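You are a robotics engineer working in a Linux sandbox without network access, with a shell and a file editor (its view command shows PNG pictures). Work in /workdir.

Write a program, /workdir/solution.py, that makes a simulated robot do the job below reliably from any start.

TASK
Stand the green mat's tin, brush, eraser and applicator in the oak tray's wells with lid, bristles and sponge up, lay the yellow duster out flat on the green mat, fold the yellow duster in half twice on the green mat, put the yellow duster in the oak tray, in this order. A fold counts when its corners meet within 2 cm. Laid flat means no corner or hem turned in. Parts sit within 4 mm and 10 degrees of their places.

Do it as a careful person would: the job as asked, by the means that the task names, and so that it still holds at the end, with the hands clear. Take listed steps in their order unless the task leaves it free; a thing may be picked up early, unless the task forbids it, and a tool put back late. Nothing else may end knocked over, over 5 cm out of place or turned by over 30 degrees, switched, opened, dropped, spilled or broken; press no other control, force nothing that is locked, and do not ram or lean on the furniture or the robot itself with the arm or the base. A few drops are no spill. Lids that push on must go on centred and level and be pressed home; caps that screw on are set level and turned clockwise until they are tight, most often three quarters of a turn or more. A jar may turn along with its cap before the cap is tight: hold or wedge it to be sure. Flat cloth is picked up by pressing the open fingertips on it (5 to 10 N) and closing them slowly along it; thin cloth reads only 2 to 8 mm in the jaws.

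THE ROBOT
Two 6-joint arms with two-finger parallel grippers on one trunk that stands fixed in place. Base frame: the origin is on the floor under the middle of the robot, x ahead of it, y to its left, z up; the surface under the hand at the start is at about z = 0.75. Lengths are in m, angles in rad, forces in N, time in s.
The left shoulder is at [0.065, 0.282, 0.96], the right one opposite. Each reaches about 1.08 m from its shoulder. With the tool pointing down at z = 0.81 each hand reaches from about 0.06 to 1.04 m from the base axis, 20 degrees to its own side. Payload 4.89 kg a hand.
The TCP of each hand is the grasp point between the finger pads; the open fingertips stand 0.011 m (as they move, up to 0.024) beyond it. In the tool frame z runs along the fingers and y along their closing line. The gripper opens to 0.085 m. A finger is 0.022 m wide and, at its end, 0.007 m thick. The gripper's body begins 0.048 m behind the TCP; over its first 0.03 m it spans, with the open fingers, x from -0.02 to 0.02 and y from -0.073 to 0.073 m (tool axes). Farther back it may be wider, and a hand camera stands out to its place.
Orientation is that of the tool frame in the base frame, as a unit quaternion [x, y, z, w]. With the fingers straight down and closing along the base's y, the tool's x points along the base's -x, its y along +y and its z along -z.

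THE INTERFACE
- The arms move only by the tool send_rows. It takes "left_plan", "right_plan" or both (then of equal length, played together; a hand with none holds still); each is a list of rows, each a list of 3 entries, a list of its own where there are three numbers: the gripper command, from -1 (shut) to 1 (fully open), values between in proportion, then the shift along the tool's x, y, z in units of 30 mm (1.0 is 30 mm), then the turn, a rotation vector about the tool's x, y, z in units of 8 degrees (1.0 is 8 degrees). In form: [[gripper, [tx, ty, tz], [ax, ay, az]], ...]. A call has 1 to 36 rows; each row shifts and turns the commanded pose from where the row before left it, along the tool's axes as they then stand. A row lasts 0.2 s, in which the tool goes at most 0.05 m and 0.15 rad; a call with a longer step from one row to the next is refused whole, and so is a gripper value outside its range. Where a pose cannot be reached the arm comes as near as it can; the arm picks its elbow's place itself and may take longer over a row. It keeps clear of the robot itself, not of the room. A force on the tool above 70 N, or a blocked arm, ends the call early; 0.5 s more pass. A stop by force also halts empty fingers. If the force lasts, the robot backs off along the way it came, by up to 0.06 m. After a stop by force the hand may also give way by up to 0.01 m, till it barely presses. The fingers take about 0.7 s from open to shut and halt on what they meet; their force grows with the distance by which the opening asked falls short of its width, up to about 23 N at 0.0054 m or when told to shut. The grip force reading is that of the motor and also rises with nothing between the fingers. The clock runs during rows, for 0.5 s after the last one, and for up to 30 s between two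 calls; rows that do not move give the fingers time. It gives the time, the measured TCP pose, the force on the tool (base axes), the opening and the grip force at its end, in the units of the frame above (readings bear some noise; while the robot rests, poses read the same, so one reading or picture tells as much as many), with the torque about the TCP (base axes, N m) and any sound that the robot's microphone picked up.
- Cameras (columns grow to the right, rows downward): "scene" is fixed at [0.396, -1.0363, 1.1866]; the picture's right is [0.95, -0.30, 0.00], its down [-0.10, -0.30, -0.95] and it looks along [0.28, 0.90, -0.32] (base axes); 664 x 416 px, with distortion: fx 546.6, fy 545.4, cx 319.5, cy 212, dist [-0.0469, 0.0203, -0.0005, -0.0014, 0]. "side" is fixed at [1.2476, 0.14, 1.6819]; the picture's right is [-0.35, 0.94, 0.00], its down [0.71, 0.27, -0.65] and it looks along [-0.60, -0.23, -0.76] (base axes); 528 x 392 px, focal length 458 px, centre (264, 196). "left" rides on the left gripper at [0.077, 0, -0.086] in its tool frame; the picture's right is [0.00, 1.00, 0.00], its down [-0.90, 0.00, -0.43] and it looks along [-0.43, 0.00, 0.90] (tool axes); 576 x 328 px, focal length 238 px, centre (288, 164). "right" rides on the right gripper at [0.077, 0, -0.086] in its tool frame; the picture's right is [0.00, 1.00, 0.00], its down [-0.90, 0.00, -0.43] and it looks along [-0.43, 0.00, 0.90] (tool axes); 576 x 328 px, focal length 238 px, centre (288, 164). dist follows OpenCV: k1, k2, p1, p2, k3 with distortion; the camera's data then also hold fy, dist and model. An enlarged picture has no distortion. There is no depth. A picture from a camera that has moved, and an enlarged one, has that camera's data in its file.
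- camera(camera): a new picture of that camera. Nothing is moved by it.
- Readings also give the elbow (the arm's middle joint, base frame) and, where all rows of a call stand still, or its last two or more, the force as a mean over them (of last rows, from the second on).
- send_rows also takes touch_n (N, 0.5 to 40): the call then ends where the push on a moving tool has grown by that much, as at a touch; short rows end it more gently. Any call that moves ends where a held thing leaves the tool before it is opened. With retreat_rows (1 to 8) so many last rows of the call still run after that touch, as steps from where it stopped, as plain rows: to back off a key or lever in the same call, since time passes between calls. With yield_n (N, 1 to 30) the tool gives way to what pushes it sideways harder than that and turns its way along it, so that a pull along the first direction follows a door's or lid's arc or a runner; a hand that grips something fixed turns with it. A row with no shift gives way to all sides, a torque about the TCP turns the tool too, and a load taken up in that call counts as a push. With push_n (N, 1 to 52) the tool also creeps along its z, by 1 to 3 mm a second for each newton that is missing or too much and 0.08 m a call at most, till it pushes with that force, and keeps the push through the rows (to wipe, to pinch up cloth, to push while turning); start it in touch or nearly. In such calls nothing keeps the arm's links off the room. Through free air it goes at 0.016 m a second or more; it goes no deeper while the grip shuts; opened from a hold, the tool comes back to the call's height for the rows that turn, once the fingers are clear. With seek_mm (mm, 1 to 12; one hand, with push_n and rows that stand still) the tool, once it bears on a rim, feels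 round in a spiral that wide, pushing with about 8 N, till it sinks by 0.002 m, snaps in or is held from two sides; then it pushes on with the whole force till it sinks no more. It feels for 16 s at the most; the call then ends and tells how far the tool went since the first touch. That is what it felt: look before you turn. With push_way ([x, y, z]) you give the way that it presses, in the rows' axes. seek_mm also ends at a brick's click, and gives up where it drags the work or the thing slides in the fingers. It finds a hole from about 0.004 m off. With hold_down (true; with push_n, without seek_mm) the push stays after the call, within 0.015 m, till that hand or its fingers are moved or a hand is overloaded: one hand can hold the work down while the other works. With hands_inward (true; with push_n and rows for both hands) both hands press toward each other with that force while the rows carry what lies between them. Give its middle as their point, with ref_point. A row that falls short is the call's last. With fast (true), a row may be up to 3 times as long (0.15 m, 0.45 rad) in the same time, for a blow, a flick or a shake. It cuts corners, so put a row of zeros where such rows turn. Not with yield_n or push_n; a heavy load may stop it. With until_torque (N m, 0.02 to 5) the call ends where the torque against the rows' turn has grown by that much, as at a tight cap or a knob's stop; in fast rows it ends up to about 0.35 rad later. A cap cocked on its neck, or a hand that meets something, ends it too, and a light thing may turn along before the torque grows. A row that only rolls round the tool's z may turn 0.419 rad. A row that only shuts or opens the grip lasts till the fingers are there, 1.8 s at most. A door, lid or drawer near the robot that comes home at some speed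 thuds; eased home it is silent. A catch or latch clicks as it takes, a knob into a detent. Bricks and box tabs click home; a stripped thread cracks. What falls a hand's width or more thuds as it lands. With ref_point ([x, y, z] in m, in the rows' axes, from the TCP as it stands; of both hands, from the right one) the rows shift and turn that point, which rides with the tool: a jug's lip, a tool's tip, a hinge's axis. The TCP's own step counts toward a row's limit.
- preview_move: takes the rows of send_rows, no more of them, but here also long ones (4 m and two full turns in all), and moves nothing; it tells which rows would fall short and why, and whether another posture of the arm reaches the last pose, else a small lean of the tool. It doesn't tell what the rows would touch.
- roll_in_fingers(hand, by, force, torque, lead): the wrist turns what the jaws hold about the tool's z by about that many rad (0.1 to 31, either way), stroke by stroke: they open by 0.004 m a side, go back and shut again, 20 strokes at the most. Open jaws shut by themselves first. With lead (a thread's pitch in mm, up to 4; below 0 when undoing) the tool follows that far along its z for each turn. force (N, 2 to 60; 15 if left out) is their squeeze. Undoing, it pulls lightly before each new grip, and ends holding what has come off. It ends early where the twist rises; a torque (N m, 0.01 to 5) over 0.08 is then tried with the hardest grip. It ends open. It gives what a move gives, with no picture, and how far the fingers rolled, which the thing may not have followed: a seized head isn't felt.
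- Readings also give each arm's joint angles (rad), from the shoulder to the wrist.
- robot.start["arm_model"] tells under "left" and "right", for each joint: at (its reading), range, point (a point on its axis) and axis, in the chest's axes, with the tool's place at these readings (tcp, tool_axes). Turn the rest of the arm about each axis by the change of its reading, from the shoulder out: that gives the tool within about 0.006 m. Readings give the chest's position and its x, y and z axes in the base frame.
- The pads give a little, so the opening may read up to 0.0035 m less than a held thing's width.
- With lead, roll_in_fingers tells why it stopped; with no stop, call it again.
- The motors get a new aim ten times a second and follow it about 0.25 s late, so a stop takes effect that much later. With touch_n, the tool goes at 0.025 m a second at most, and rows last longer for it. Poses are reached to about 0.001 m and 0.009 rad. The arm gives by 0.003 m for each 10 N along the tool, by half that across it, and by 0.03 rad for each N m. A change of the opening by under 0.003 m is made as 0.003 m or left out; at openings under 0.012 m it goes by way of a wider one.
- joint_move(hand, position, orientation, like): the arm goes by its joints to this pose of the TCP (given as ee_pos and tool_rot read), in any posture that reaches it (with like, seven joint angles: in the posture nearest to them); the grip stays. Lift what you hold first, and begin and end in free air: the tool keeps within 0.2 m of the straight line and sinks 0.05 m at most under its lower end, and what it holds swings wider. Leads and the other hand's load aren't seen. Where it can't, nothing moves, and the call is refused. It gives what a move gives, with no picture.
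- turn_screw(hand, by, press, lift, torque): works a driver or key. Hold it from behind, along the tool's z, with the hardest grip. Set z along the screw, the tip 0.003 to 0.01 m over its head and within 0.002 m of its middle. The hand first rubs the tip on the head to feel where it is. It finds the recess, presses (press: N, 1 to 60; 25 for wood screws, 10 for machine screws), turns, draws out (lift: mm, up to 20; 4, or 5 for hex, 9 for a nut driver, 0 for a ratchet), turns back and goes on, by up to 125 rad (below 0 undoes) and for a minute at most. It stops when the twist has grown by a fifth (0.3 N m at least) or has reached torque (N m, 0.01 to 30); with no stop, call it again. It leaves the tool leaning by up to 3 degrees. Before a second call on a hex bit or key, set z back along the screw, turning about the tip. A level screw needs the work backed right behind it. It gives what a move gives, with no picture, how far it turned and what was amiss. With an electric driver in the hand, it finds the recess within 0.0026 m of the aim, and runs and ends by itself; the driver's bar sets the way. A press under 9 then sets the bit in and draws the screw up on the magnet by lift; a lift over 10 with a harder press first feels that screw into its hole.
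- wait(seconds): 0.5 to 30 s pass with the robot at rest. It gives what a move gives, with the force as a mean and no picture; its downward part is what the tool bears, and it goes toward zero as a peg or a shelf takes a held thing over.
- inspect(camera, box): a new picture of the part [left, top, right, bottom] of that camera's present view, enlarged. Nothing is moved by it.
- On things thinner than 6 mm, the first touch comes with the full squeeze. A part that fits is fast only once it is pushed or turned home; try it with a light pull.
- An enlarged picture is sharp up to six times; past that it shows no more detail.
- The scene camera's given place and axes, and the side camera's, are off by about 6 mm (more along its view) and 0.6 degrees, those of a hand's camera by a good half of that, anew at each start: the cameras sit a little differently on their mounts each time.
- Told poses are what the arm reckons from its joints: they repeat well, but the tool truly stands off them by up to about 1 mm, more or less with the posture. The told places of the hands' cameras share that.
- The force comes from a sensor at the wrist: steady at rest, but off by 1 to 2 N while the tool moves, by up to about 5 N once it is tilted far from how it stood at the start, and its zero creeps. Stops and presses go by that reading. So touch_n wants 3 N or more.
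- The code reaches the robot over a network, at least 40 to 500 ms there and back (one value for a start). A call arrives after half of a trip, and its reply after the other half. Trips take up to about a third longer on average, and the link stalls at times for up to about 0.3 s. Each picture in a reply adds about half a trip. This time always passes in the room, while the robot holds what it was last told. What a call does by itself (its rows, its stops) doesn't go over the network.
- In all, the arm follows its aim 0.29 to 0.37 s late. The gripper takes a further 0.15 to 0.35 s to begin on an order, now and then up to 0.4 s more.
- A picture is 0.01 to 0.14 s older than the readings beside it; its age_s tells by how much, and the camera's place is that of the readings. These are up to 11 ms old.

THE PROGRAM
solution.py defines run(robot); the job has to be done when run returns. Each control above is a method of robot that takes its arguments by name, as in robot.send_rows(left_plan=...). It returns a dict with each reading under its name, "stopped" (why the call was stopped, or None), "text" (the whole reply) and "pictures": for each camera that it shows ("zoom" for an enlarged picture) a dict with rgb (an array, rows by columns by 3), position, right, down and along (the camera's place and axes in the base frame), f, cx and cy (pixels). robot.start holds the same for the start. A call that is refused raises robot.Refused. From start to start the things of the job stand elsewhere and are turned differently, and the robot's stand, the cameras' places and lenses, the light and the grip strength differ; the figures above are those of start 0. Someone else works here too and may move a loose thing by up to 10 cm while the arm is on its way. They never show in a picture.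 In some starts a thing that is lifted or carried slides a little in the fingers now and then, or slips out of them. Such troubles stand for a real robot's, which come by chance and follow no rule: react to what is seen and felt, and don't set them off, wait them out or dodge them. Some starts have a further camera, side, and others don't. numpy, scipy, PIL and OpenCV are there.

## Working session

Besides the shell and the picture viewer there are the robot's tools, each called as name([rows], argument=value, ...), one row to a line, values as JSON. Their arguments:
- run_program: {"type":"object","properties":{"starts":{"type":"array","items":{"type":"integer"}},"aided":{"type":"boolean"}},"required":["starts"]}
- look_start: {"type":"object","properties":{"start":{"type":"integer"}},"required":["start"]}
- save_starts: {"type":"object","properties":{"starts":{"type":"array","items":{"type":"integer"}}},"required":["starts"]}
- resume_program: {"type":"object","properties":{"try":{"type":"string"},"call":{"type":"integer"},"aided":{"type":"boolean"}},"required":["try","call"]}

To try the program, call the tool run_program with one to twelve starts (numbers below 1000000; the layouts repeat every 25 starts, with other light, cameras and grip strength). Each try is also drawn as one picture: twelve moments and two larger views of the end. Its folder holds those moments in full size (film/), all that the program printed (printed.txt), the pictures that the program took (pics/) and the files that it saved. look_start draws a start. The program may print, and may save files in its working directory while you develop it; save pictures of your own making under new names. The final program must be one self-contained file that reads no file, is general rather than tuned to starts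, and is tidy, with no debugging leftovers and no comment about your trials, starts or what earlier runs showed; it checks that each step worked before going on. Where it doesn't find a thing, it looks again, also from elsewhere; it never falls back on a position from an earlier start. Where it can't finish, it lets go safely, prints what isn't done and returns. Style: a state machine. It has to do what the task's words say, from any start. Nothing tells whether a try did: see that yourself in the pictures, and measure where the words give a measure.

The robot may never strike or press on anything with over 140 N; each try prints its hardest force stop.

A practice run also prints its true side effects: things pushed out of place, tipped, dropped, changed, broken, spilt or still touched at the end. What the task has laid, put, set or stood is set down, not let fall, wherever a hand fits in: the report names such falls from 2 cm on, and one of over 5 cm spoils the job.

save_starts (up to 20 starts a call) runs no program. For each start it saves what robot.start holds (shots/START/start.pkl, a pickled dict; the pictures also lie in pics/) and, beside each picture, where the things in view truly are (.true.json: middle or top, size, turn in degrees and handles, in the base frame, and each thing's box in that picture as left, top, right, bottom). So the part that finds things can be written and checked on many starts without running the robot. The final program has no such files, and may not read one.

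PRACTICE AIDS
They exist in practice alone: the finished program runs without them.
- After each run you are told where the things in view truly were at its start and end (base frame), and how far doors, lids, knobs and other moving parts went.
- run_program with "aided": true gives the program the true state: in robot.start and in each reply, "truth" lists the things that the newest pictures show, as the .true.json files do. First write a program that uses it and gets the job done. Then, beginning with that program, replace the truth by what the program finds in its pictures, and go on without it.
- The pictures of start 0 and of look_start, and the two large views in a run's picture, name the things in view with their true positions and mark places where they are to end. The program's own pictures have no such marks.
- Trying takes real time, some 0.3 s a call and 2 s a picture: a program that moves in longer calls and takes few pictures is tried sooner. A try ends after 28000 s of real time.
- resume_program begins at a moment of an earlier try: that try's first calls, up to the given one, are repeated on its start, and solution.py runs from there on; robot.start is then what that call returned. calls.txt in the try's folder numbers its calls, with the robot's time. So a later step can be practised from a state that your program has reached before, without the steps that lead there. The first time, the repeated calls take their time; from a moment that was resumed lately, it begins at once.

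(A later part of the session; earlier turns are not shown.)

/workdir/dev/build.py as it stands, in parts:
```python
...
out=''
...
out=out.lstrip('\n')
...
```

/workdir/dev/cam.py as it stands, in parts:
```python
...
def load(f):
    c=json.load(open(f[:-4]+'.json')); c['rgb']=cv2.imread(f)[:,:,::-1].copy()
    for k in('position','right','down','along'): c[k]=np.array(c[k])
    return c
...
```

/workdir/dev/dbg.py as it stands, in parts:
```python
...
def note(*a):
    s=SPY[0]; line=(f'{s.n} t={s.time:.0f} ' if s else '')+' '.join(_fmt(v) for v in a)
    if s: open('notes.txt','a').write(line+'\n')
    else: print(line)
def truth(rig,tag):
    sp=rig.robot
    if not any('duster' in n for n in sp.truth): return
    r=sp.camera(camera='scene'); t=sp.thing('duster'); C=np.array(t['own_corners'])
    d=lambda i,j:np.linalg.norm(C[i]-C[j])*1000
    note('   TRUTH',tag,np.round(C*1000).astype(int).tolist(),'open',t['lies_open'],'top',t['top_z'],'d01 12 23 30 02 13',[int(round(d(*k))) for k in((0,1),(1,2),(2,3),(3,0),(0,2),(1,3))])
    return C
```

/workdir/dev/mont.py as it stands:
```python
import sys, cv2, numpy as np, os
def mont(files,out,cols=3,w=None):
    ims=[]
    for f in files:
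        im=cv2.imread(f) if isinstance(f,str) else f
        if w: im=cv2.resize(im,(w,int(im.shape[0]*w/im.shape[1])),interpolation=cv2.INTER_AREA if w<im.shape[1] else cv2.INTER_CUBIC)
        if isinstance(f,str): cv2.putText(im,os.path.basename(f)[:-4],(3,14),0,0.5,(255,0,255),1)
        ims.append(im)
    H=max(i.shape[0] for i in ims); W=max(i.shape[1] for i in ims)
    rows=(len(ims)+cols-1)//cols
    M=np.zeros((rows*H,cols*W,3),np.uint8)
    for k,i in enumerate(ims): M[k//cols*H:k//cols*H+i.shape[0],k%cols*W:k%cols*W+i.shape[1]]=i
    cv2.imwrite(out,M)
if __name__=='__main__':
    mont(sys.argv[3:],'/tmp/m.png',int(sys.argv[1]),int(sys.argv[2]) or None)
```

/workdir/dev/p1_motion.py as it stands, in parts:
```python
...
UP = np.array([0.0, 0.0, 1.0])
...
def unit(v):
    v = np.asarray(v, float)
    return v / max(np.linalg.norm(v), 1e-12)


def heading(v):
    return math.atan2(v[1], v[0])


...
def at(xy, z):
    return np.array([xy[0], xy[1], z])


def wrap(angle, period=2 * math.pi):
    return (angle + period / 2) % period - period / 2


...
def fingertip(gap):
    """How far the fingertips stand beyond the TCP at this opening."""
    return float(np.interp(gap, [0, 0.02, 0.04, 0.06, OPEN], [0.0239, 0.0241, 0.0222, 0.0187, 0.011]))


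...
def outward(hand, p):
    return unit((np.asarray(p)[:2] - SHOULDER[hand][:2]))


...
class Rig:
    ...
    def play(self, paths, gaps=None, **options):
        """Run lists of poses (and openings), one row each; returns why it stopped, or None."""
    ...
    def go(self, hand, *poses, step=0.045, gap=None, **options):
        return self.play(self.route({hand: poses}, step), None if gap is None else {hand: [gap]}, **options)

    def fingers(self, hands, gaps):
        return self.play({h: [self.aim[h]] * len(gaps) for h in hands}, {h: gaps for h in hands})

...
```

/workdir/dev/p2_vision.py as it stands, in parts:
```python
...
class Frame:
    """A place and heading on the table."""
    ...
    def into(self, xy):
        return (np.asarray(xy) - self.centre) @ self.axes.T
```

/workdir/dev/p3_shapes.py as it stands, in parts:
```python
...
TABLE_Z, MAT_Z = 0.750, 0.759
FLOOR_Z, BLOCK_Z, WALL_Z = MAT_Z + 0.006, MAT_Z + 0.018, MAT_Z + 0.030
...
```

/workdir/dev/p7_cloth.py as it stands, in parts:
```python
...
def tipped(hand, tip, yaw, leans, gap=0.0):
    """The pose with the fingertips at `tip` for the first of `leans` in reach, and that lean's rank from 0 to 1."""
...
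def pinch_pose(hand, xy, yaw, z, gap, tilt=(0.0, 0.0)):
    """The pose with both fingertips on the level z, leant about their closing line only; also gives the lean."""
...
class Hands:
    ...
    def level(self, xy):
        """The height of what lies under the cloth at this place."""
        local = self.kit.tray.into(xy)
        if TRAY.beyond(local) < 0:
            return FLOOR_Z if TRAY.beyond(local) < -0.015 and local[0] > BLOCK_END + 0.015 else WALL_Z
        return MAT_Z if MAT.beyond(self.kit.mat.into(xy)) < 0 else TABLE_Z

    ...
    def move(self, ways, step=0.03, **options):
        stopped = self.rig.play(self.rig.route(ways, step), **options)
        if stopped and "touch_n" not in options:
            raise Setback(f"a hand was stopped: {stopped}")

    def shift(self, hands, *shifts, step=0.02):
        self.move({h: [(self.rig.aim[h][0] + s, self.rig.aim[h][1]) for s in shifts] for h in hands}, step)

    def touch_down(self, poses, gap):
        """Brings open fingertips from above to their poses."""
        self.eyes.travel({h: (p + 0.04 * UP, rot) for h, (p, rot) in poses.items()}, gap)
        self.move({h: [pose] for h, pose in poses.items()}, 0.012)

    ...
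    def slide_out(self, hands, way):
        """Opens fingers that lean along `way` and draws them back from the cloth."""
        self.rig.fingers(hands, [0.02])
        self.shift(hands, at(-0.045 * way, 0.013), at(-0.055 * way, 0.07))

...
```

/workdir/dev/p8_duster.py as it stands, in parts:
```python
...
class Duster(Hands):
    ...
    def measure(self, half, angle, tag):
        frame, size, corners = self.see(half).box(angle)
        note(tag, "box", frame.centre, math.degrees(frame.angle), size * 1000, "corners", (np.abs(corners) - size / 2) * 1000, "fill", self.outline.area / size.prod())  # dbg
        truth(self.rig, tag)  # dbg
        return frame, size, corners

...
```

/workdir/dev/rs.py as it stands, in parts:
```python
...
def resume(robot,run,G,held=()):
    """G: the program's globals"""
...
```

View /tmp/m.png

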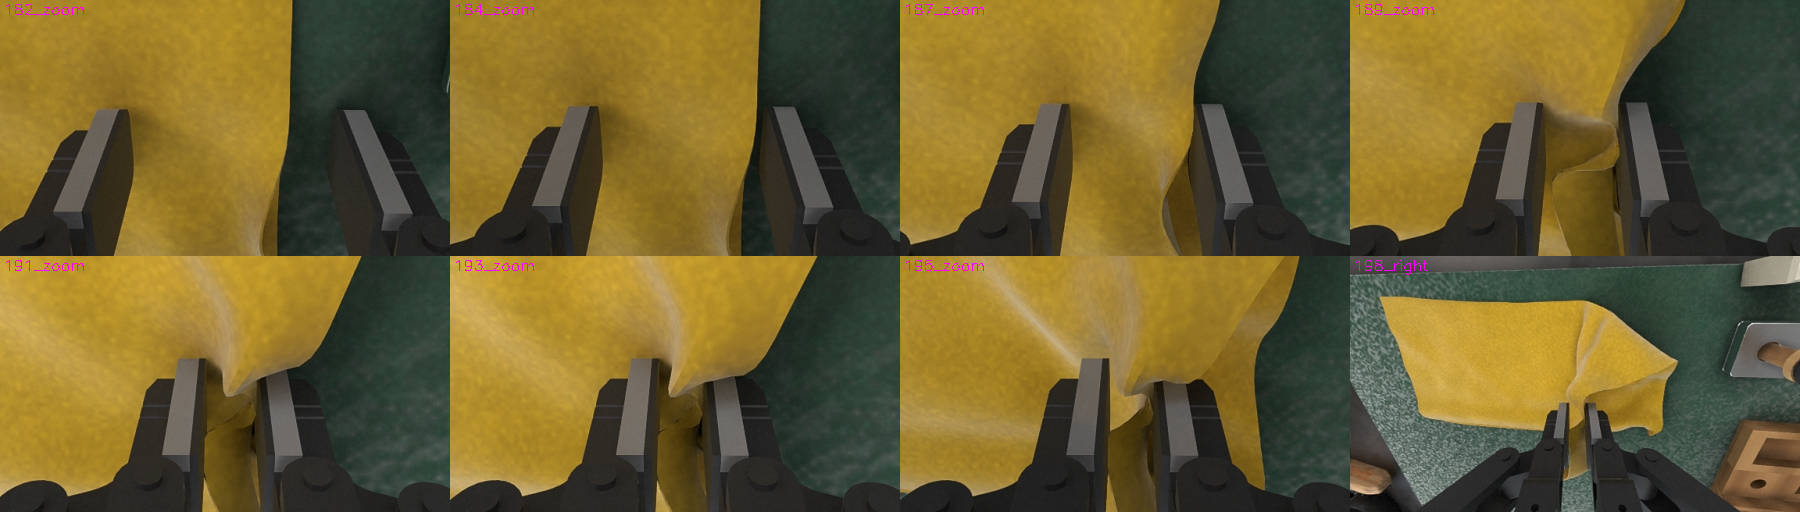

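```bash
cd /workdir; cat dev/rs.py dev/dbg.py dev/build.py; cat dev/pc.py; python3 - <<'E'
import json,glob
f=sorted(glob.glob('shots/0/**/*.true.json',recursive=True))[0]
for t in json.load(open(f))['things'] if isinstance(json.load(open(f)),dict) else json.load(open(f)):
    print(str(t)[:420])
E
```

```text
import pickle
def resume(robot,run,G,held=()):
    """G: the program's globals"""
    from dbg import Spy
    st=pickle.load(open(f'/workdir/runs/{run}/state.pkl','rb'))
    pickle.dump(st,open('state.pkl','wb'))
    robot=Spy(robot); robot.start=dict(robot.start); robot.start['pictures']=st[2]
    rig=G['Rig'](robot)
    for h in held: rig.asked[h]=0
    eyes=G['Eyes'](rig); eyes.error,eyes.balance=st[0],st[1]
    kit=G['Kit'](rig,eyes,G['Frame'](*st[3]),G['Frame'](*st[4]))
    d=G['Duster'](rig,eyes,kit)
    d.floor=G['Chart']([],kit.mat.out((0.0,-0.1)),0.32,0.759,0.004); d.room=st[6]
    d.place=kit.mat.out((-0.1,-0.1))
    return d
import json, time, numpy as np, cv2, os
class Spy:
    """logs calls"""
    def __init__(s,robot):
        s._r=robot; s.start=robot.start; s.Refused=robot.Refused; s.n=0; s.f=open('log.txt','w'); s.truth={}; s.t0=time.time(); s._note(robot.start); s.time=robot.start.get('time',0)
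    def _note(s,r):
        for t in r.get('truth',[]) or []:
            if 'centre' in t: s.truth[t['name']]=t
        s.time=r.get('time',getattr(s,'time',0))
    def __getattr__(s,name):
        fn=getattr(s._r,name)
        def call(**kw):
            s.n+=1; t=time.time()
            r=fn(**kw); s._note(r)
            short={k:(len(v) if k.endswith('_plan') else v) for k,v in kw.items()}
            keys=[k for k in r if k not in('text','truth','pictures') and not any(x in k for x in('elbow','chest','allow','torque','tool_rot','angles'))]
            s.f.write(f'{s.n} {name} {short} real={time.time()-t:.1f} '+' '.join(f'{k}={r[k]}' for k in keys)+'\n'); s.f.flush()
            return r
        return call
    def thing(s,name):
        return next(t for n,t in s.truth.items() if name in n)
def cl(rig,tag,cam='side'):
    r=rig.robot.camera(camera=cam); t=rig.robot.thing('duster')
    print('%s [call %d t=%.0f]'%(tag,rig.robot.n,rig.robot.time), t['own_corners'],t['lies_open'],t['top_z'],'gaps',rig.gap('left'),rig.gap('right'))
    return np.array(t['own_corners'])
SPY=[None]
_init=Spy.__init__
def _reg(s,robot): _init(s,robot); SPY[0]=s
Spy.__init__=_reg
def _fmt(v):
    if isinstance(v,(float,np.floating)): return '%.4g'%v if abs(v)<100 else '%.1f'%v
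    if isinstance(v,(np.ndarray,list,tuple)): return '['+' '.join(_fmt(x) for x in v)+']'
    return str(v)
def note(*a):
    s=SPY[0]; line=(f'{s.n} t={s.time:.0f} ' if s else '')+' '.join(_fmt(v) for v in a)
    if s: open('notes.txt','a').write(line+'\n')
    else: print(line)
def truth(rig,tag):
    sp=rig.robot
    if not any('duster' in n for n in sp.truth): return
    r=sp.camera(camera='scene'); t=sp.thing('duster'); C=np.array(t['own_corners'])
    d=lambda i,j:np.linalg.norm(C[i]-C[j])*1000
    note('   TRUTH',tag,np.round(C*1000).astype(int).tolist(),'open',t['lies_open'],'top',t['top_z'],'d01 12 23 30 02 13',[int(round(d(*k))) for k in((0,1),(1,2),(2,3),(3,0),(0,2),(1,3))])
    return C
import sys,glob,re
final='final' in sys.argv
out=''
for f in sorted(glob.glob('/workdir/dev/p[0-9]*.py')):
    if 'p9' in f and len(sys.argv)>1 and not final: f='/workdir/dev/'+sys.argv[1]
    lines=[l for l in open(f) if '# build: drop' not in l and not(final and '# dbg' in l)]
    out+='\n\n'+''.join(lines).strip('\n')+'\n'
out=out.lstrip('\n')
if not final: out='import sys; sys.path.insert(0,"/workdir/dev")\nfrom dbg import *\n'+out
open('/workdir/solution.py','w').write(out); compile(out,'solution.py','exec'); print(len(out.splitlines()),'lines')
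from p8_duster import *  # build: drop
import pickle, os


def begin(robot):
    robot = Spy(robot)
    rig = Rig(robot)
    eyes = Eyes(rig)
    pictures = eyes.overview({h: (0.57, 0.22 * SIDE[h] - 0.05) for h in HANDS})
    mat = spot_mat(pictures)
    tray = spot_tray(eyes.overview({"left": mat.out((-0.15, 0.2))}))
    kit = Kit(rig, eyes, mat, tray)
    for hand in HANDS:
        kit.tray = eyes.calibrate(hand, kit.tray)
    d = Duster(rig, eyes, kit)
    d.chart_mat()
    lens = {h: robot.start["pictures"][h] for h in HANDS}
    pickle.dump((eyes.error, eyes.balance, lens, (mat.centre, mat.angle), (kit.tray.centre, kit.tray.angle), d.floor.rgb, d.room), open("state.pkl", "wb"))
    return d


def run(robot):
    d = begin(robot)
    try:
        d.lay_diagonal(d.pick_tip(0))
        for k in range(3):
            d.see(0.2)
            truth(d.rig, "laid")
            if not d.lay_by_hem():
                return
            frame, size, corners = d.measure(0.19, d.kit.mat.angle + 0.2, "flat")
            if k and size.min() > 0.275:
                break
        d.fold_across(frame, corners)
        frame, size, corners = d.measure(0.16, d.kit.mat.angle, "strip")
        d.fold_along(frame, size)
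        frame, size, corners = d.measure(0.1, d.kit.mat.angle, "stack")
    except Setback as why:
        note("SETBACK", why)
        truth(d.rig, "end")
{'name': 'red dubbin tin', 'centre': [0.521, 0.118, 0.773], 'size': [0.056, 0.056, 0.029], 'yaw': 77.0, 'tilt': 0, 'foot_top_z': [0.759, 0.788], 'box': [113, 5, 168, 56]}
{'name': 'goat-hair buffing brush', 'centre': [0.54, 0.037, 0.779], 'size': [0.1, 0.033, 0.041], 'yaw': -4.0, 'tilt': 0, 'foot_top_z': [0.759, 0.8], 'box': [44, 2, 110, 89]}
{'name': 'sponge-tipped applicator', 'centre': [0.542, -0.092, 0.794], 'size': [0.025, 0.025, 0.063], 'yaw': -90.0, 'tilt': 0, 'foot_top_z': [0.763, 0.826]}
{'name': 'suede eraser', 'centre': [0.527, -0.018, 0.781], 'size': [0.04, 0.016, 0.045], 'yaw': 10.0, 'tilt': 0, 'foot_top_z': [0.759, 0.804], 'box': [0, 16, 61, 56]}
{'name': 'yellow duster', 'centre': [0.605, 0.263, 0.768], 'corners': [[0.73, 0.256, 0.761], [0.612, 0.379, 0.751], [0.503, 0.282, 0.759], [0.673, 0.194, 0.766]], 'top_z': 0.809, 'own_corners': [[0.503, 0.282, 0.759], [0.525, 0.203, 0.759], [0.692, 0.275, 0.751], [0.612, 0.379, 0.751]], 'lies_open': 0.28, 'box': [212, 17, 335, 172]}
{'name': 'green mat', 'top': [0.7, -0.31, 0.759], 'size': [0.39, 0.42], 'yaw': 180.0}
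{'name': 'oak tray', 'top': [0.808, 0.025, 0.765], 'size': [0.19, 0.184], 'yaw': 180.0}
{'name': 'green mat', 'centre': [0.7, -0.19, 0.754], 'size': [0.7, 0.44, 0.009], 'yaw': -90.0, 'tilt': 0, 'foot_top_z': [0.75, 0.759], 'box': [0, 0, 218, 253]}
{'name': 'steel applicator holder', 'centre': [0.542, -0.092, 0.766], 'size': [0.044, 0.044, 0.015], 'yaw': -90.0, 'tilt': 0, 'foot_top_z': [0.759, 0.774], 'box': [0, 32, 23, 68]}
{'name': 'canvas white lid', 'centre': [0.8, 0.31, 0.764], 'size': [0.076, 0.075, 0.011], 'yaw': -105.0, 'tilt': 0, 'foot_top_z': [0.759, 0.77], 'box': [269, 188, 311, 225]}
{'name': 'canvas white tin', 'centre': [0.8, 0.31, 0.758], 'size': [0.07, 0.07, 0.016], 'yaw': -105.0, 'tilt': 0, 'foot_top_z': [0.75, 0.766]}
{'name': 'oak valet tray', 'centre': [0.762, 0.025, 0.774], 'size': [0.206, 0.292, 0.03], 'yaw': -90.0, 'tilt': 0, 'foot_top_z': [0.759, 0.789], 'box': [24, 104, 191, 260]}
{'name': 'black polish lid', 'centre': [0.81, 0.21, 0.764], 'size': [0.076, 0.075, 0.011], 'yaw': -80.0, 'tilt': 0, 'foot_top_z': [0.759, 0.77], 'box': [215, 193, 257, 229]}
{'name': 'black polish dauber', 'centre': [0.812, 0.43, 0.764], 'size': [0.143, 0.036, 0.029], 'yaw': 10.0, 'tilt': 0, 'foot_top_z': [0.75, 0.779], 'box': [342, 177, 365, 240]}
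{'name': 'black polish tin', 'centre': [0.81, 0.21, 0.758], 'size': [0.07, 0.07, 0.016], 'yaw': -80.0, 'tilt': 0, 'foot_top_z': [0.75, 0.766]}
{'name': 'white-bristled dauber', 'centre': [0.813, 0.49, 0.764], 'size': [0.143, 0.036, 0.029], 'yaw': 5.0, 'tilt': 0, 'foot_top_z': [0.75, 0.779], 'box': [378, 177, 403, 204]}
```

```bash
cd /workdir; cat >> dev/rs.py <<'E'
def pop():
    """next job from dev/queue (one python literal per line)"""
    L=open('/workdir/dev/queue').read().splitlines()
    open('/workdir/dev/queue','w').write('\n'.join(L[1:]))
    return eval(L[0])
E
cat > dev/e1.py <<'E'
from rs import resume,pop
def tilted(h,centre,way,yaw,gap,lam,z):
    return pinch_pose(h, centre, yaw, z, gap, way * lam)[0]
def test(d,h,edge,way,yaw,v):
    rig=d.rig; Z=lambda: rig.robot.inspect(camera=h,box=[188,130,388,270])
    kind,gap,bite,lam,push=v
    if kind=='pin':
        z = MAT_Z + (gap / 2 + 0.007) * lam + 0.003
        d.touch_down({h:tilted(h,edge+way*(bite-gap/2),way,yaw,gap,lam,z)},gap)
        rig.play({h:[rig.aim[h]]*3},push_n=push)
        p,rot=rig.aim[h]; n=int(round(gap/0.01))
        gaps=list(np.linspace(gap,0,n+1)[1:])+[0.0]*3
        path=[(p+at(way,-lam)*(gap-g)/2-rot[:,2]*(fingertip(g)-fingertip(gap)),rot) for g in gaps]
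        rig.play({h:path},{h:gaps},push_n=push); Z()
    else:
        z = MAT_Z + (gap / 2 + 0.007) * lam + 0.003
        d.touch_down({h:tilted(h,edge+way*(-0.008+gap/2),way,yaw,gap,lam,z)},gap)
        rig.play({h:[rig.aim[h]]*3},push_n=push)
        p,rot=rig.aim[h]
        path=[(p+at(way,0)*s,rot) for s in np.linspace(0,bite+0.008,9)[1:]]
        rig.play({h:path+path[-1:]},push_n=push); Z()
        p,rot=rig.aim[h]
        gaps=list(np.linspace(gap,0,6)[1:])+[0.0]*2
        path=[(p-at(way,0)*(gap-g)/2*0.8-rot[:,2]*(fingertip(g)-fingertip(gap))+UP*0.005,rot) for g in gaps]
        rig.play({h:path},{h:gaps})
    d.shift([h],*[0.004*UP]*3); g0=rig.gap(h); p0=rig.aim[h]
    d.shift([h],at(way*0.01,0.03),at(way*0.04,0.06),at(way*0.04,0.06)); note(v,'gap',g0,rig.gap(h)); Z(); truth(rig,'lift')
    rig.go(h,(p0[0]+at(way*0.01,0.03),p0[1]),(p0[0]+at(-way*0.01,0.005),p0[1])); rig.fingers([h],[0.04]); d.shift([h],at(-way*0.01,0.05))
def run(robot):
    name,vs=pop()
    d=resume(robot,name,globals()); rig=d.rig; h='right'
    d.place=d.kit.mat.out((-0.12,-0.1))
    for sign,v in zip((1,-1),vs):
        frame,size,corners=d.measure(0.17,0,'strip')
        try: test(d,h,frame.out((0,sign*size[1]/2)),-sign*frame.axes[1],frame.angle,v)
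        except Setback as e: note(e)
E
python3 dev/build.py e1.py
cat > dev/queue <<'E'
('038_start20',[('pin',0.05,0.04,0.07,3.5)]*2)
('038_start20',[('pin',0.08,0.06,0.04,3.5)]*2)
('038_start20',[('doze',0.06,0.03,0.05,3.5)]*2)
E
```

```text
1357 lines
```

resume_program(try="038_start20", call=128, aided=true)

```text
start 20: the program ran to its end; ended at 319 s after 34 calls; force stops 0; side effects: none; picture: runs/040_start20/film.png
truly, at the start (base frame, m): red dubbin tin middle [0.654, 0.109, 0.773], turned -142.0 degrees; goat-hair buffing brush middle [0.611, -0.043, 0.779], turned -93.0 degrees; sponge-tipped applicator middle [0.642, -0.142, 0.794], turned -90.0 degrees; suede eraser middle [0.589, -0.167, 0.781], turned -71.0 degrees; yellow duster middle [0.697, 0.272, 0.767], its own corners [[0.594, 0.292, 0.767], [0.609, 0.218, 0.76], [0.791, 0.275, 0.751], [0.755, 0.376, 0.759]], 28% lying open; green mat top [0.8, -0.36, 0.759], turned 180.0 degrees; oak tray top [0.908, -0.025, 0.765], turned 180.0 degrees; green mat middle [0.8, -0.24, 0.754], turned -90.0 degrees; steel applicator holder middle [0.642, -0.142, 0.766], turned -90.0 degrees; canvas white lid middle [0.9, 0.26, 0.764], turned -105.0 degrees; canvas white tin middle [0.9, 0.26, 0.758], turned -105.0 degrees; oak valet tray middle [0.862, -0.025, 0.774], turned -90.0 degrees; black polish dauber middle [0.912, 0.38, 0.764], turned 10.0 degrees; black polish lid middle [0.91, 0.16, 0.764], turned -80.0 degrees; black polish tin middle [0.91, 0.16, 0.758], turned -80.0 degrees; white-bristled dauber middle [0.913, 0.44, 0.764], turned 5.0 degrees
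truly, at the end (base frame, m): red dubbin tin middle [0.654, 0.109, 0.773], turned -142.0 degrees; goat-hair buffing brush middle [0.611, -0.043, 0.779], turned -93.0 degrees; sponge-tipped applicator middle [0.642, -0.142, 0.794], turned -90.0 degrees; suede eraser middle [0.584, -0.152, 0.781], turned -81.0 degrees; yellow duster middle [0.678, -0.347, 0.763], its own corners [[0.721, -0.217, 0.787], [0.731, -0.489, 0.76], [0.714, -0.487, 0.76], [0.735, -0.215, 0.771]], 47% lying open; green mat top [0.8, -0.36, 0.759], turned 180.0 degrees; oak tray top [0.908, -0.025, 0.765], turned 180.0 degrees; beige rag middle [0.742, -0.719, 0.767], its own corners [[0.753, -0.725, 0.753], [0.825, -0.766, 0.753], [0.674, -0.822, 0.757], [0.67, -0.679, 0.753]], 38% lying open; green mat middle [0.8, -0.24, 0.754], turned -90.0 degrees; black-bristled shoe brush middle [0.881, -0.681, 0.768], turned -108.0 degrees; steel applicator holder middle [0.642, -0.142, 0.766], turned -90.0 degrees; brass wire brush middle [0.872, -0.851, 0.76], turned -83.0 degrees; black detail brush middle [0.895, -0.874, 0.76], turned -85.0 degrees; left black boot middle [1.076, -0.697, 0.835], turned 1.0 degrees
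```

resume_program(try="038_start20", call=128, aided=true)

```text
start 20: the program ran to its end; ended at 320 s after 34 calls; force stops 0; side effects: none; picture: runs/041_start20/film.png
truly, at the start (base frame, m): red dubbin tin middle [0.654, 0.109, 0.773], turned -142.0 degrees; goat-hair buffing brush middle [0.611, -0.043, 0.779], turned -93.0 degrees; sponge-tipped applicator middle [0.642, -0.142, 0.794], turned -90.0 degrees; suede eraser middle [0.589, -0.167, 0.781], turned -71.0 degrees; yellow duster middle [0.697, 0.272, 0.767], its own corners [[0.594, 0.292, 0.767], [0.609, 0.218, 0.76], [0.791, 0.275, 0.751], [0.755, 0.376, 0.759]], 28% lying open; green mat top [0.8, -0.36, 0.759], turned 180.0 degrees; oak tray top [0.908, -0.025, 0.765], turned 180.0 degrees; green mat middle [0.8, -0.24, 0.754], turned -90.0 degrees; steel applicator holder middle [0.642, -0.142, 0.766], turned -90.0 degrees; canvas white lid middle [0.9, 0.26, 0.764], turned -105.0 degrees; canvas white tin middle [0.9, 0.26, 0.758], turned -105.0 degrees; oak valet tray middle [0.862, -0.025, 0.774], turned -90.0 degrees; black polish dauber middle [0.912, 0.38, 0.764], turned 10.0 degrees; black polish lid middle [0.91, 0.16, 0.764], turned -80.0 degrees; black polish tin middle [0.91, 0.16, 0.758], turned -80.0 degrees; white-bristled dauber middle [0.913, 0.44, 0.764], turned 5.0 degrees
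truly, at the end (base frame, m): red dubbin tin middle [0.654, 0.109, 0.773], turned -142.0 degrees; goat-hair buffing brush middle [0.611, -0.043, 0.779], turned -93.0 degrees; sponge-tipped applicator middle [0.642, -0.142, 0.794], turned -90.0 degrees; suede eraser middle [0.584, -0.152, 0.781], turned -81.0 degrees; yellow duster middle [0.679, -0.344, 0.765], its own corners [[0.733, -0.225, 0.805], [0.729, -0.484, 0.76], [0.706, -0.471, 0.759], [0.732, -0.215, 0.773]], 44% lying open; green mat top [0.8, -0.36, 0.759], turned 180.0 degrees; oak tray top [0.908, -0.025, 0.765], turned 180.0 degrees; green mat middle [0.8, -0.24, 0.754], turned -90.0 degrees; beige rag middle [0.742, -0.719, 0.767], its own corners [[0.753, -0.725, 0.753], [0.825, -0.766, 0.753], [0.674, -0.822, 0.757], [0.67, -0.679, 0.753]], 38% lying open; black-bristled shoe brush middle [0.881, -0.681, 0.768], turned -108.0 degrees; steel applicator holder middle [0.642, -0.142, 0.766], turned -90.0 degrees; brass wire brush middle [0.872, -0.851, 0.76], turned -83.0 degrees
```

resume_program(try="038_start20", call=128, aided=true)

```text
start 20: the program ran to its end; ended at 324 s after 36 calls; force stops 0; side effects: none; picture: runs/042_start20/film.png
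truly, at the start (base frame, m): red dubbin tin middle [0.654, 0.109, 0.773], turned -142.0 degrees; goat-hair buffing brush middle [0.611, -0.043, 0.779], turned -93.0 degrees; sponge-tipped applicator middle [0.642, -0.142, 0.794], turned -90.0 degrees; suede eraser middle [0.589, -0.167, 0.781], turned -71.0 degrees; yellow duster middle [0.697, 0.272, 0.767], its own corners [[0.594, 0.292, 0.767], [0.609, 0.218, 0.76], [0.791, 0.275, 0.751], [0.755, 0.376, 0.759]], 28% lying open; green mat top [0.8, -0.36, 0.759], turned 180.0 degrees; oak tray top [0.908, -0.025, 0.765], turned 180.0 degrees; green mat middle [0.8, -0.24, 0.754], turned -90.0 degrees; steel applicator holder middle [0.642, -0.142, 0.766], turned -90.0 degrees; canvas white lid middle [0.9, 0.26, 0.764], turned -105.0 degrees; canvas white tin middle [0.9, 0.26, 0.758], turned -105.0 degrees; oak valet tray middle [0.862, -0.025, 0.774], turned -90.0 degrees; black polish dauber middle [0.912, 0.38, 0.764], turned 10.0 degrees; black polish lid middle [0.91, 0.16, 0.764], turned -80.0 degrees; black polish tin middle [0.91, 0.16, 0.758], turned -80.0 degrees; white-bristled dauber middle [0.913, 0.44, 0.764], turned 5.0 degrees
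truly, at the end (base frame, m): red dubbin tin middle [0.654, 0.109, 0.773], turned -142.0 degrees; goat-hair buffing brush middle [0.611, -0.043, 0.779], turned -93.0 degrees; sponge-tipped applicator middle [0.642, -0.142, 0.794], turned -90.0 degrees; suede eraser middle [0.584, -0.152, 0.781], turned -81.0 degrees; yellow duster middle [0.678, -0.338, 0.764], its own corners [[0.72, -0.191, 0.778], [0.736, -0.475, 0.763], [0.712, -0.479, 0.76], [0.735, -0.211, 0.767]], 46% lying open; green mat top [0.8, -0.36, 0.759], turned 180.0 degrees; oak tray top [0.908, -0.025, 0.765], turned 180.0 degrees; green mat middle [0.8, -0.24, 0.754], turned -90.0 degrees; beige rag middle [0.742, -0.719, 0.767], its own corners [[0.753, -0.725, 0.753], [0.825, -0.766, 0.753], [0.674, -0.822, 0.757], [0.67, -0.679, 0.753]], 38% lying open; black-bristled shoe brush middle [0.881, -0.681, 0.768], turned -108.0 degrees; steel applicator holder middle [0.642, -0.142, 0.766], turned -90.0 degrees; brass wire brush middle [0.872, -0.851, 0.76], turned -83.0 degrees
```

```bash
cd /workdir; for r in 040 041 042; do cat runs/${r}_start20/notes.txt | cut -c1-200; done; python3 dev/mont.py 4 450 $(for r in 040 041 042; do ls runs/${r}_start20/pics/*zoom.png | python3 -c "
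import sys,json
for l in sys.stdin:
    l=l.strip(); j=json.load(open(l[:-4]+'.json'))
    if int(l.split('/')[-1][:3])>128 and j['position'][2]<1.0: print(l)"; done)
```

```text
3 t=278 strip box [0.6764 -0.3461] -0.453 [148.1 297.1] corners [[1.887 -4.845] [-7.737 1.008] [-11.1 3.248] [2.688 -5.773]] fill 0.996
4 t=278    TRUTH strip [[741 -201 782] [744 -492 761] [744 -497 760] [739 -211 769]] open 0.51 top 0.782 d01 12 23 30 02 13 [292 5 286 17 297 281]
12 t=292 [pin 0.05 0.04 0.07 3.5] gap 0.0015 0.0015
14 t=292    TRUTH lift [[737 -277 816] [744 -492 761] [744 -498 760] [734 -215 771]] open 0.47 top 0.836 d01 12 23 30 02 13 [222 6 283 77 228 277]
20 t=300 strip box [0.6759 -0.3514] -1.017 [148.1 286.6] corners [[0.3599 -4.16] [-6.34 0.4269] [-11.81 -6.765] [-1.55 5.285]] fill 0.997
21 t=300    TRUTH strip [[720 -216 787] [744 -491 761] [744 -498 760] [735 -215 771]] open 0.49 top 0.787 d01 12 23 30 02 13 [277 7 283 22 284 276]
29 t=314 [pin 0.05 0.04 0.07 3.5] gap 0.0044 0.0044
31 t=314    TRUTH lift [[719 -216 787] [705 -456 811] [695 -455 801] [735 -215 771]] open 0.39 top 0.842 d01 12 23 30 02 13 [242 14 245 23 241 246]
3 t=278 strip box [0.6764 -0.3461] -0.4679 [148.1 297.1] corners [[1.865 -4.814] [-7.701 1.045] [-10.57 2.636] [1.949 -5.244]] fill 0.996
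4 t=278    TRUTH strip [[741 -201 782] [744 -492 761] [744 -497 760] [739 -211 769]] open 0.51 top 0.782 d01 12 23 30 02 13 [292 5 286 17 297 281]
12 t=292 [pin 0.08 0.06 0.04 3.5] gap 0.0033 0.0033
14 t=292    TRUTH lift [[697 -316 874] [744 -490 761] [744 -498 760] [713 -267 837]] open 0.38 top 0.878 d01 12 23 30 02 13 [213 8 245 63 220 238]
20 t=300 strip box [0.6769 -0.3532] -2.374 [145.3 282.2] corners [[-0.9943 -3.041] [-3.007 -0.4397] [-20.24 4.39] [-17.48 10.38]] fill 0.9926
21 t=300    TRUTH strip [[732 -227 806] [743 -487 761] [744 -498 760] [732 -215 774]] open 0.47 top 0.806 d01 12 23 30 02 13 [264 11 284 34 275 273]
29 t=315 [pin 0.08 0.06 0.04 3.5] gap 0.0033 0.0033
31 t=315    TRUTH lift [[732 -224 805] [713 -435 831] [700 -432 813] [732 -214 773]] open 0.34 top 0.856 d01 12 23 30 02 13 [213 22 224 34 211 229]
3 t=278 strip box [0.6764 -0.3461] -0.4679 [148.1 297.1] corners [[1.865 -4.814] [-7.701 1.045] [-10.57 2.636] [1.949 -5.244]] fill 0.996
4 t=278    TRUTH strip [[741 -201 782] [744 -492 761] [744 -497 760] [739 -211 769]] open 0.51 top 0.782 d01 12 23 30 02 13 [292 5 286 17 297 281]
13 t=295 [doze 0.06 0.03 0.05 3.5] gap 0.0029 0.0029
15 t=295    TRUTH lift [[708 -243 833] [743 -472 761] [742 -492 760] [731 -254 811]] open 0.38 top 0.85 d01 12 23 30 02 13 [243 20 244 34 262 224]
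21 t=303 strip box [0.6764 -0.3392] -3.222 [144.4 272.5] corners [[-2.02 -6.331] [-2.866 1.276] [-11.87 -7.299] [9.819 -13.15]] fill 0.9959
22 t=303    TRUTH strip [[713 -187 763] [741 -462 761] [740 -482 760] [735 -209 760]] open 0.45 top 0.791 d01 12 23 30 02 13 [276 20 273 31 296 253]
31 t=320 [doze 0.06 0.03 0.05 3.5] gap 0.0103 0.0103
33 t=320    TRUTH lift [[717 -186 764] [711 -443 812] [688 -444 798] [735 -209 761]] open 0.38 top 0.857 d01 12 23 30 02 13 [262 27 242 29 262 241]
```

View /tmp/m.png

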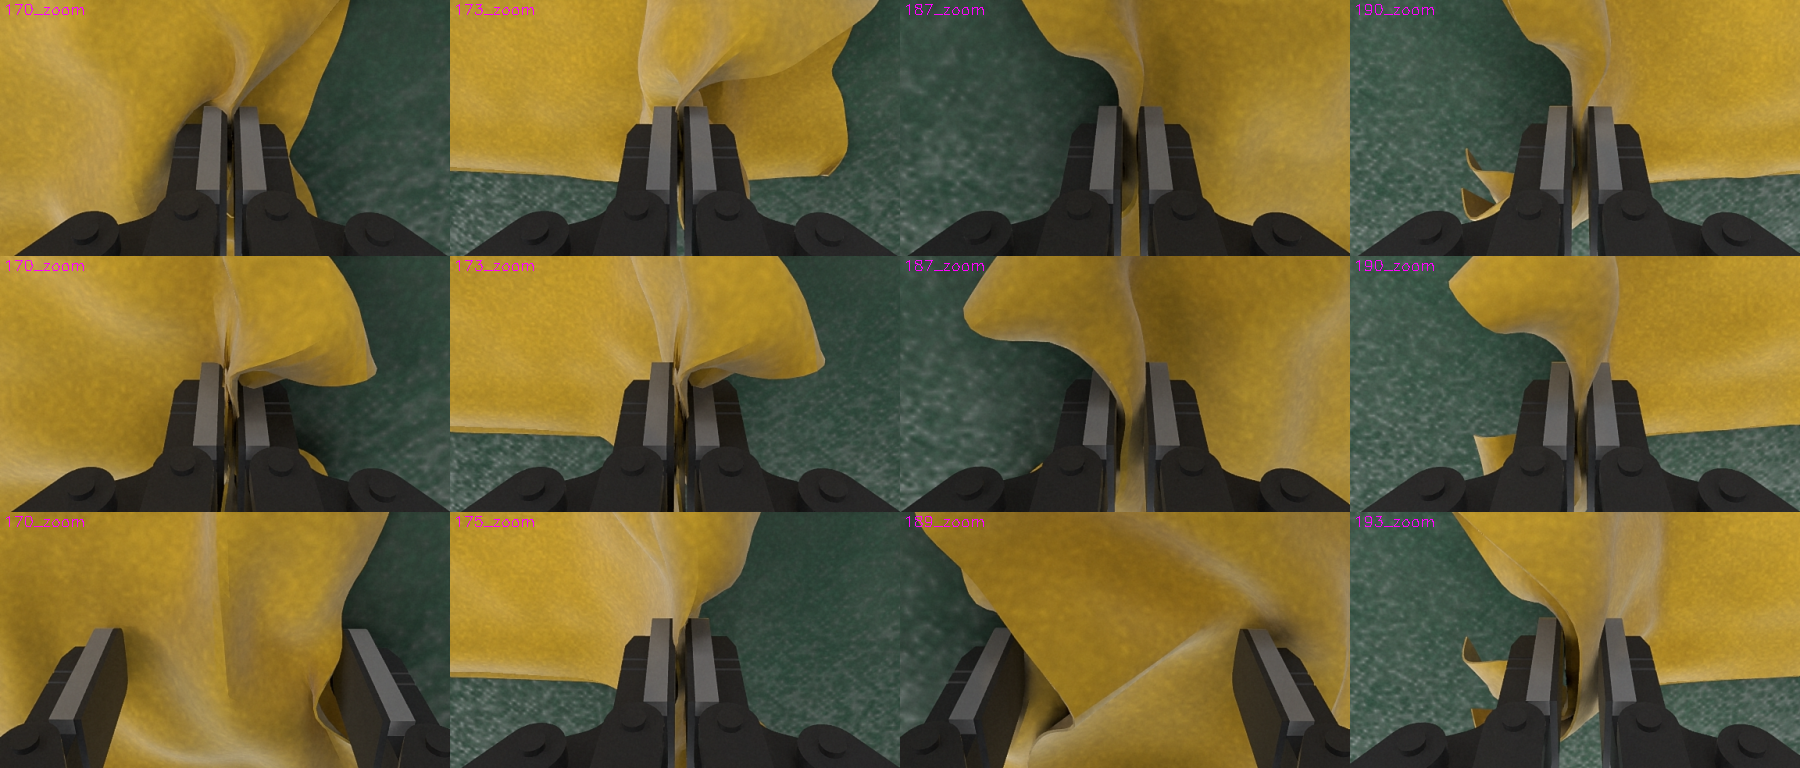

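```bash
cd /workdir
cat > dev/e1.py <<'E'
from rs import resume,pop
def smooth(d,h,start,end,clear):
    yaw=heading(end-start)+math.pi/2
    if abs(wrap(yaw-heading(outward(h,start))))>math.pi/2: yaw+=math.pi
    z=d.level(start)+clear
    d.touch_down({h:pinch_pose(h,start,yaw,z,0.0)[0]},0.0)
    d.move({h:[pinch_pose(h,end,yaw,z,0.0)[0],pinch_pose(h,end,yaw,z+0.03,0.0)[0]]},0.012)
def fold2(d,frame,size,gap,bite,lam,side):
    rig=d.rig; h='right'; way=-frame.axes[1]; edge=frame.out((side,size[1]/2))
    z = MAT_Z + (gap / 2 + 0.007) * lam + 0.003
    d.touch_down({h:pinch_pose(h,edge+way*(bite-gap/2),frame.angle,z,gap,way*lam)[0]},gap)
    rig.play({h:[rig.aim[h]]*3},push_n=3.5)
    p,rot=rig.aim[h]; n=int(round(gap/0.01))
    gaps=list(np.linspace(gap,0,n+1)[1:])+[0.0]*3
    path=[(p+at(way,-lam)*(gap-g)/2-rot[:,2]*(fingertip(g)-fingertip(gap)),rot) for g in gaps]
    rig.play({h:path},{h:gaps},push_n=3.5)
    d.shift([h],*[0.004*UP]*3); note('gap',rig.gap(h))
    start, end = frame.into(rig.aim[h][0][:2])[1], bite+0.01 - size[1] / 2
    radius, path = (start - end) / 2, []
    for a in np.linspace(0, math.pi, 13)[1:]:
        tip = at(frame.out((side, end + radius * (1 + math.cos(a)))), max(MAT_Z + 0.007 + 0.95 * radius * math.sin(a), MAT_Z + 0.015))
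        path.append(tipped(h, tip, frame.angle, [way * (0.04 - 0.74 * a / math.pi)])[0])
    d.move({h:path[:6]}); truth(rig,'apex'); rig.robot.camera(camera=h)
    d.move({h:path[6:]}); truth(rig,'down'); rig.robot.camera(camera=h)
    d.place = frame.out((0.0, -size[1] / 4))
    d.slide_out([h], -way)
def transfer(d,frame,size,h,rise):
    rig=d.rig; way=frame.axes[1]; edge=frame.out((0,size[1]/2))
    gap,bite,lam=0.04,0.025,0.04
    z = MAT_Z + (gap / 2 + 0.007) * lam + 0.004
    d.touch_down({h:pinch_pose(h,edge-way*(bite-gap/2),frame.angle,z,gap,-way*lam)[0]},gap)
    rig.play({h:[rig.aim[h]]*3},push_n=4)
    p,rot=rig.aim[h]
    gaps=list(np.linspace(gap,0,5)[1:])+[0.0]*3
    path=[(p+at(-way,-lam)*(gap-g)/2-rot[:,2]*(fingertip(g)-fingertip(gap)),rot) for g in gaps]
    rig.play({h:path},{h:gaps},push_n=4)
    d.shift([h],*[0.006*UP]*3); note('gap',rig.gap(h))
    tray=d.kit.tray; c=tray.out((0.046,0.0)); T=Frame(c,tray.angle)
    s=T.into(rig.aim[h][0][:2])
    keys=[(s[0],s[1],MAT_Z+0.03,0),((s[0])/2,s[1]+0.04,MAT_Z+0.05,0),(0,max(s[1]+0.08,-0.16),MAT_Z+rise,0),(0,0.0,MAT_Z+rise,0.3),(0,0.045,FLOOR_Z+0.035,0.4),(0,0.055,FLOOR_Z+0.012,0.4)]
    poses=[]
    for x,y,z,l in keys:
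        tip=at(T.out((x,y)),z)
        poses.append(tipped(h,tip,tray.angle,[-l*T.axes[1]+t*T.axes[0] for t in np.arange(0,1,0.03)])[0])
    note('keys',keys)
    d.move({h:poses[:3]},0.015); truth(rig,'drag'); rig.robot.camera(camera=h)
    d.move({h:poses[3:]},0.015); truth(rig,'in'); rig.robot.camera(camera=h)
    rig.fingers([h],[0.02]); d.shift([h],at(0.015*T.axes[1],0.035),at(0.02*T.axes[1],0.07))
    d.place=c
def run(robot):
    name,v=pop()
    d=resume(robot,name,globals()); rig=d.rig; h='right'
    d.place=d.kit.mat.out((-0.12,-0.1))
    frame,size,corners=d.measure(0.17,0,'strip')
    c=frame.out(size/2); b=unit(frame.axes[0]+frame.axes[1])
    smooth(d,h,c-b*0.06,c+b*0.02,0.005)
    frame,size,corners=d.measure(0.17,0,'strip')
    fold2(d,frame,size,*v)
    frame,size,corners=d.measure(0.1,0,'stack')
    for x in (0.0,0.05):
        smooth(d,h,frame.out((x,-0.02)),frame.out((x*1.5,-size[1]/2-0.02)),0.008)
    frame,size,corners=d.measure(0.1,0,'smoothed')
    transfer(d,frame,size,h,0.06)
    frame,size,corners=d.measure(0.1,0,'tray')
E
python3 dev/build.py e1.py; grep -n "COMPARTMENT\|BLOCK_END" dev/p3_shapes.py | head
cat > dev/queue <<'E'
('038_start20',(0.065,0.05,0.045,0.0))
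E
cat > dev/show.py <<'E'
"""show.py RUN FROM [kinds] [cols width]: montage of a run's pictures from call FROM on"""
import sys,glob,subprocess
run=glob.glob(f'/workdir/runs/{sys.argv[1]}*')[0]; first=sys.argv[2].split('-'); lo=int(first[0]); hi=int(first[1]) if len(first)>1 else 9999
kinds=(sys.argv[3] if len(sys.argv)>3 else 'zoom,left,right').split(',')
fs=[f for f in sorted(glob.glob(run+'/pics/*.png'),key=lambda f:int(f.split('/')[-1].split('_')[0])) if lo<=int(f.split('/')[-1].split('_')[0])<=hi and f[:-4].split('_')[-1] in kinds]
subprocess.run(['python3','/workdir/dev/mont.py',*(sys.argv[4:6] or ['3','500']),*fs])
E
```

```text
1385 lines
8:BLOCK_END = -0.054          # in the tray's frame: the wells lie before this, the compartment behind
9:COMPARTMENT = np.array([0.046, 0.0])
89:    for z, way in ((BLOCK_Z, [(BLOCK_END - 0.008, -y), (-x, -y), (-x, y), (BLOCK_END - 0.008, y)]),
90:                   (WALL_Z, [(BLOCK_END, y), (x, y), (x, -y), (BLOCK_END, -y)])):
```

resume_program(try="038_start20", call=128, aided=true)

```text
start 20: the program ran to its end; ended at 374 s after 69 calls; force stops 0; side effects: none; picture: runs/043_start20/film.png
truly, at the start (base frame, m): red dubbin tin middle [0.654, 0.109, 0.773], turned -142.0 degrees; goat-hair buffing brush middle [0.611, -0.043, 0.779], turned -93.0 degrees; sponge-tipped applicator middle [0.642, -0.142, 0.794], turned -90.0 degrees; suede eraser middle [0.589, -0.167, 0.781], turned -71.0 degrees; yellow duster middle [0.697, 0.272, 0.767], its own corners [[0.594, 0.292, 0.767], [0.609, 0.218, 0.76], [0.791, 0.275, 0.751], [0.755, 0.376, 0.759]], 28% lying open; green mat top [0.8, -0.36, 0.759], turned 180.0 degrees; oak tray top [0.908, -0.025, 0.765], turned 180.0 degrees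; green mat middle [0.8, -0.24, 0.754], turned -90.0 degrees; steel applicator holder middle [0.642, -0.142, 0.766], turned -90.0 degrees; canvas white lid middle [0.9, 0.26, 0.764], turned -105.0 degrees; canvas white tin middle [0.9, 0.26, 0.758], turned -105.0 degrees; oak valet tray middle [0.862, -0.025, 0.774], turned -90.0 degrees; black polish dauber middle [0.912, 0.38, 0.764], turned 10.0 degrees; black polish lid middle [0.91, 0.16, 0.764], turned -80.0 degrees; black polish tin middle [0.91, 0.16, 0.758], turned -80.0 degrees; white-bristled dauber middle [0.913, 0.44, 0.764], turned 5.0 degrees
truly, at the end (base frame, m): red dubbin tin middle [0.654, 0.109, 0.773], turned -142.0 degrees; goat-hair buffing brush middle [0.611, -0.043, 0.779], turned -93.0 degrees; sponge-tipped applicator middle [0.642, -0.142, 0.794], turned -90.0 degrees; suede eraser middle [0.584, -0.153, 0.781], turned -81.0 degrees; yellow duster middle [0.924, -0.048, 0.773], its own corners [[0.962, -0.146, 0.787], [0.989, -0.122, 0.79], [0.994, -0.121, 0.766], [0.988, 0.02, 0.765]], 30% lying open; green mat top [0.8, -0.36, 0.759], turned 180.0 degrees; oak tray top [0.908, -0.025, 0.765], turned 180.0 degrees; oak valet tray middle [0.862, -0.025, 0.774], turned -90.0 degrees; green mat middle [0.8, -0.24, 0.754], turned -90.0 degrees; steel applicator holder middle [0.642, -0.142, 0.766], turned -90.0 degrees; black polish lid middle [0.91, 0.16, 0.764], turned -80.0 degrees
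```

```bash
cd /workdir; cat runs/043_start20/notes.txt | cut -c1-200; tail -5 runs/043_start20/printed.txt; python3 dev/show.py 043 158
```

```text
3 t=278 strip box [0.6765 -0.346] -0.3424 [148.1 297.1] corners [[2.159 -4.794] [-8.214 1.404] [-10.41 2.533] [1.909 -5.401]] fill 0.996
4 t=278    TRUTH strip [[741 -201 782] [744 -492 761] [744 -497 760] [739 -211 769]] open 0.51 top 0.782 d01 12 23 30 02 13 [292 5 286 17 297 281]
11 t=291 strip box [0.6763 -0.3458] -0.05599 [148.1 298.1] corners [[2.298 -5.017] [-9.004 1.947] [-5.145 4.357] [0.784 -5.593]] fill 0.9983
12 t=291    TRUTH strip [[745 -196 773] [744 -492 761] [744 -497 760] [744 -205 768]] open 0.51 top 0.773 d01 12 23 30 02 13 [296 5 292 10 301 287]
18 t=303 gap 0.0015
20 t=305    TRUTH apex [[740 -349 852] [744 -492 761] [744 -498 760] [738 -212 770]] open 0.42 top 0.866 d01 12 23 30 02 13 [170 6 286 160 175 280]
23 t=307    TRUTH down [[690 -466 761] [744 -492 761] [744 -498 760] [760 -273 764]] open 0.35 top 0.795 d01 12 23 30 02 13 [60 6 226 205 63 220]
29 t=315 stack box [0.6778 -0.3931] 3.509 [142.9 196.1] corners [[12.84 -6.216] [-14.12 9.047] [30.14 36.91] [-7.38 -25.66]] fill 1.085
30 t=315    TRUTH stack [[690 -465 761] [744 -492 761] [744 -498 760] [759 -273 764]] open 0.35 top 0.793 d01 12 23 30 02 13 [60 6 226 204 63 220]
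44 t=337 smoothed box [0.6813 -0.4153] -7.772 [141.9 182.3] corners [[-0.02114 -5.637] [-8.162 -8.416] [15.07 9.196] [5.625 -46.89]] fill 1.057
45 t=337    TRUTH smoothed [[693 -516 759] [734 -507 760] [745 -498 760] [767 -335 764]] open 0.32 top 0.793 d01 12 23 30 02 13 [42 14 165 196 55 175]
51 t=348 gap 0.0024
51 t=348 keys [[-0.2178 -0.3227 0.789 0] [-0.1089 -0.2827 0.809 0] [0 -0.16 0.819 0] [0 0 0.819 0.3] [0 0.045 0.8 0.4] [0 0.055 0.777 0.4]]
53 t=353    TRUTH drag [[863 -357 760] [895 -343 760] [910 -336 760] [970 -181 778]] open 0.29 top 0.831 d01 12 23 30 02 13 [35 17 167 207 51 179]
56 t=358    TRUTH in [[963 -146 786] [988 -122 790] [994 -121 766] [975 15 765]] open 0.28 top 0.807 d01 12 23 30 02 13 [35 25 137 163 45 140]
68 t=373 tray box [0.9196 -0.04534] 3.07 [142.1 183.2] corners [[4.005 -8.456] [-0.002791 -11.84] [5.842 -11.11] [5.833 -44.88]] fill 1.026
69 t=373    TRUTH tray [[962 -146 787] [989 -122 790] [994 -121 766] [988 20 765]] open 0.3 top 0.808 d01 12 23 30 02 13 [36 25 141 169 46 144]
```

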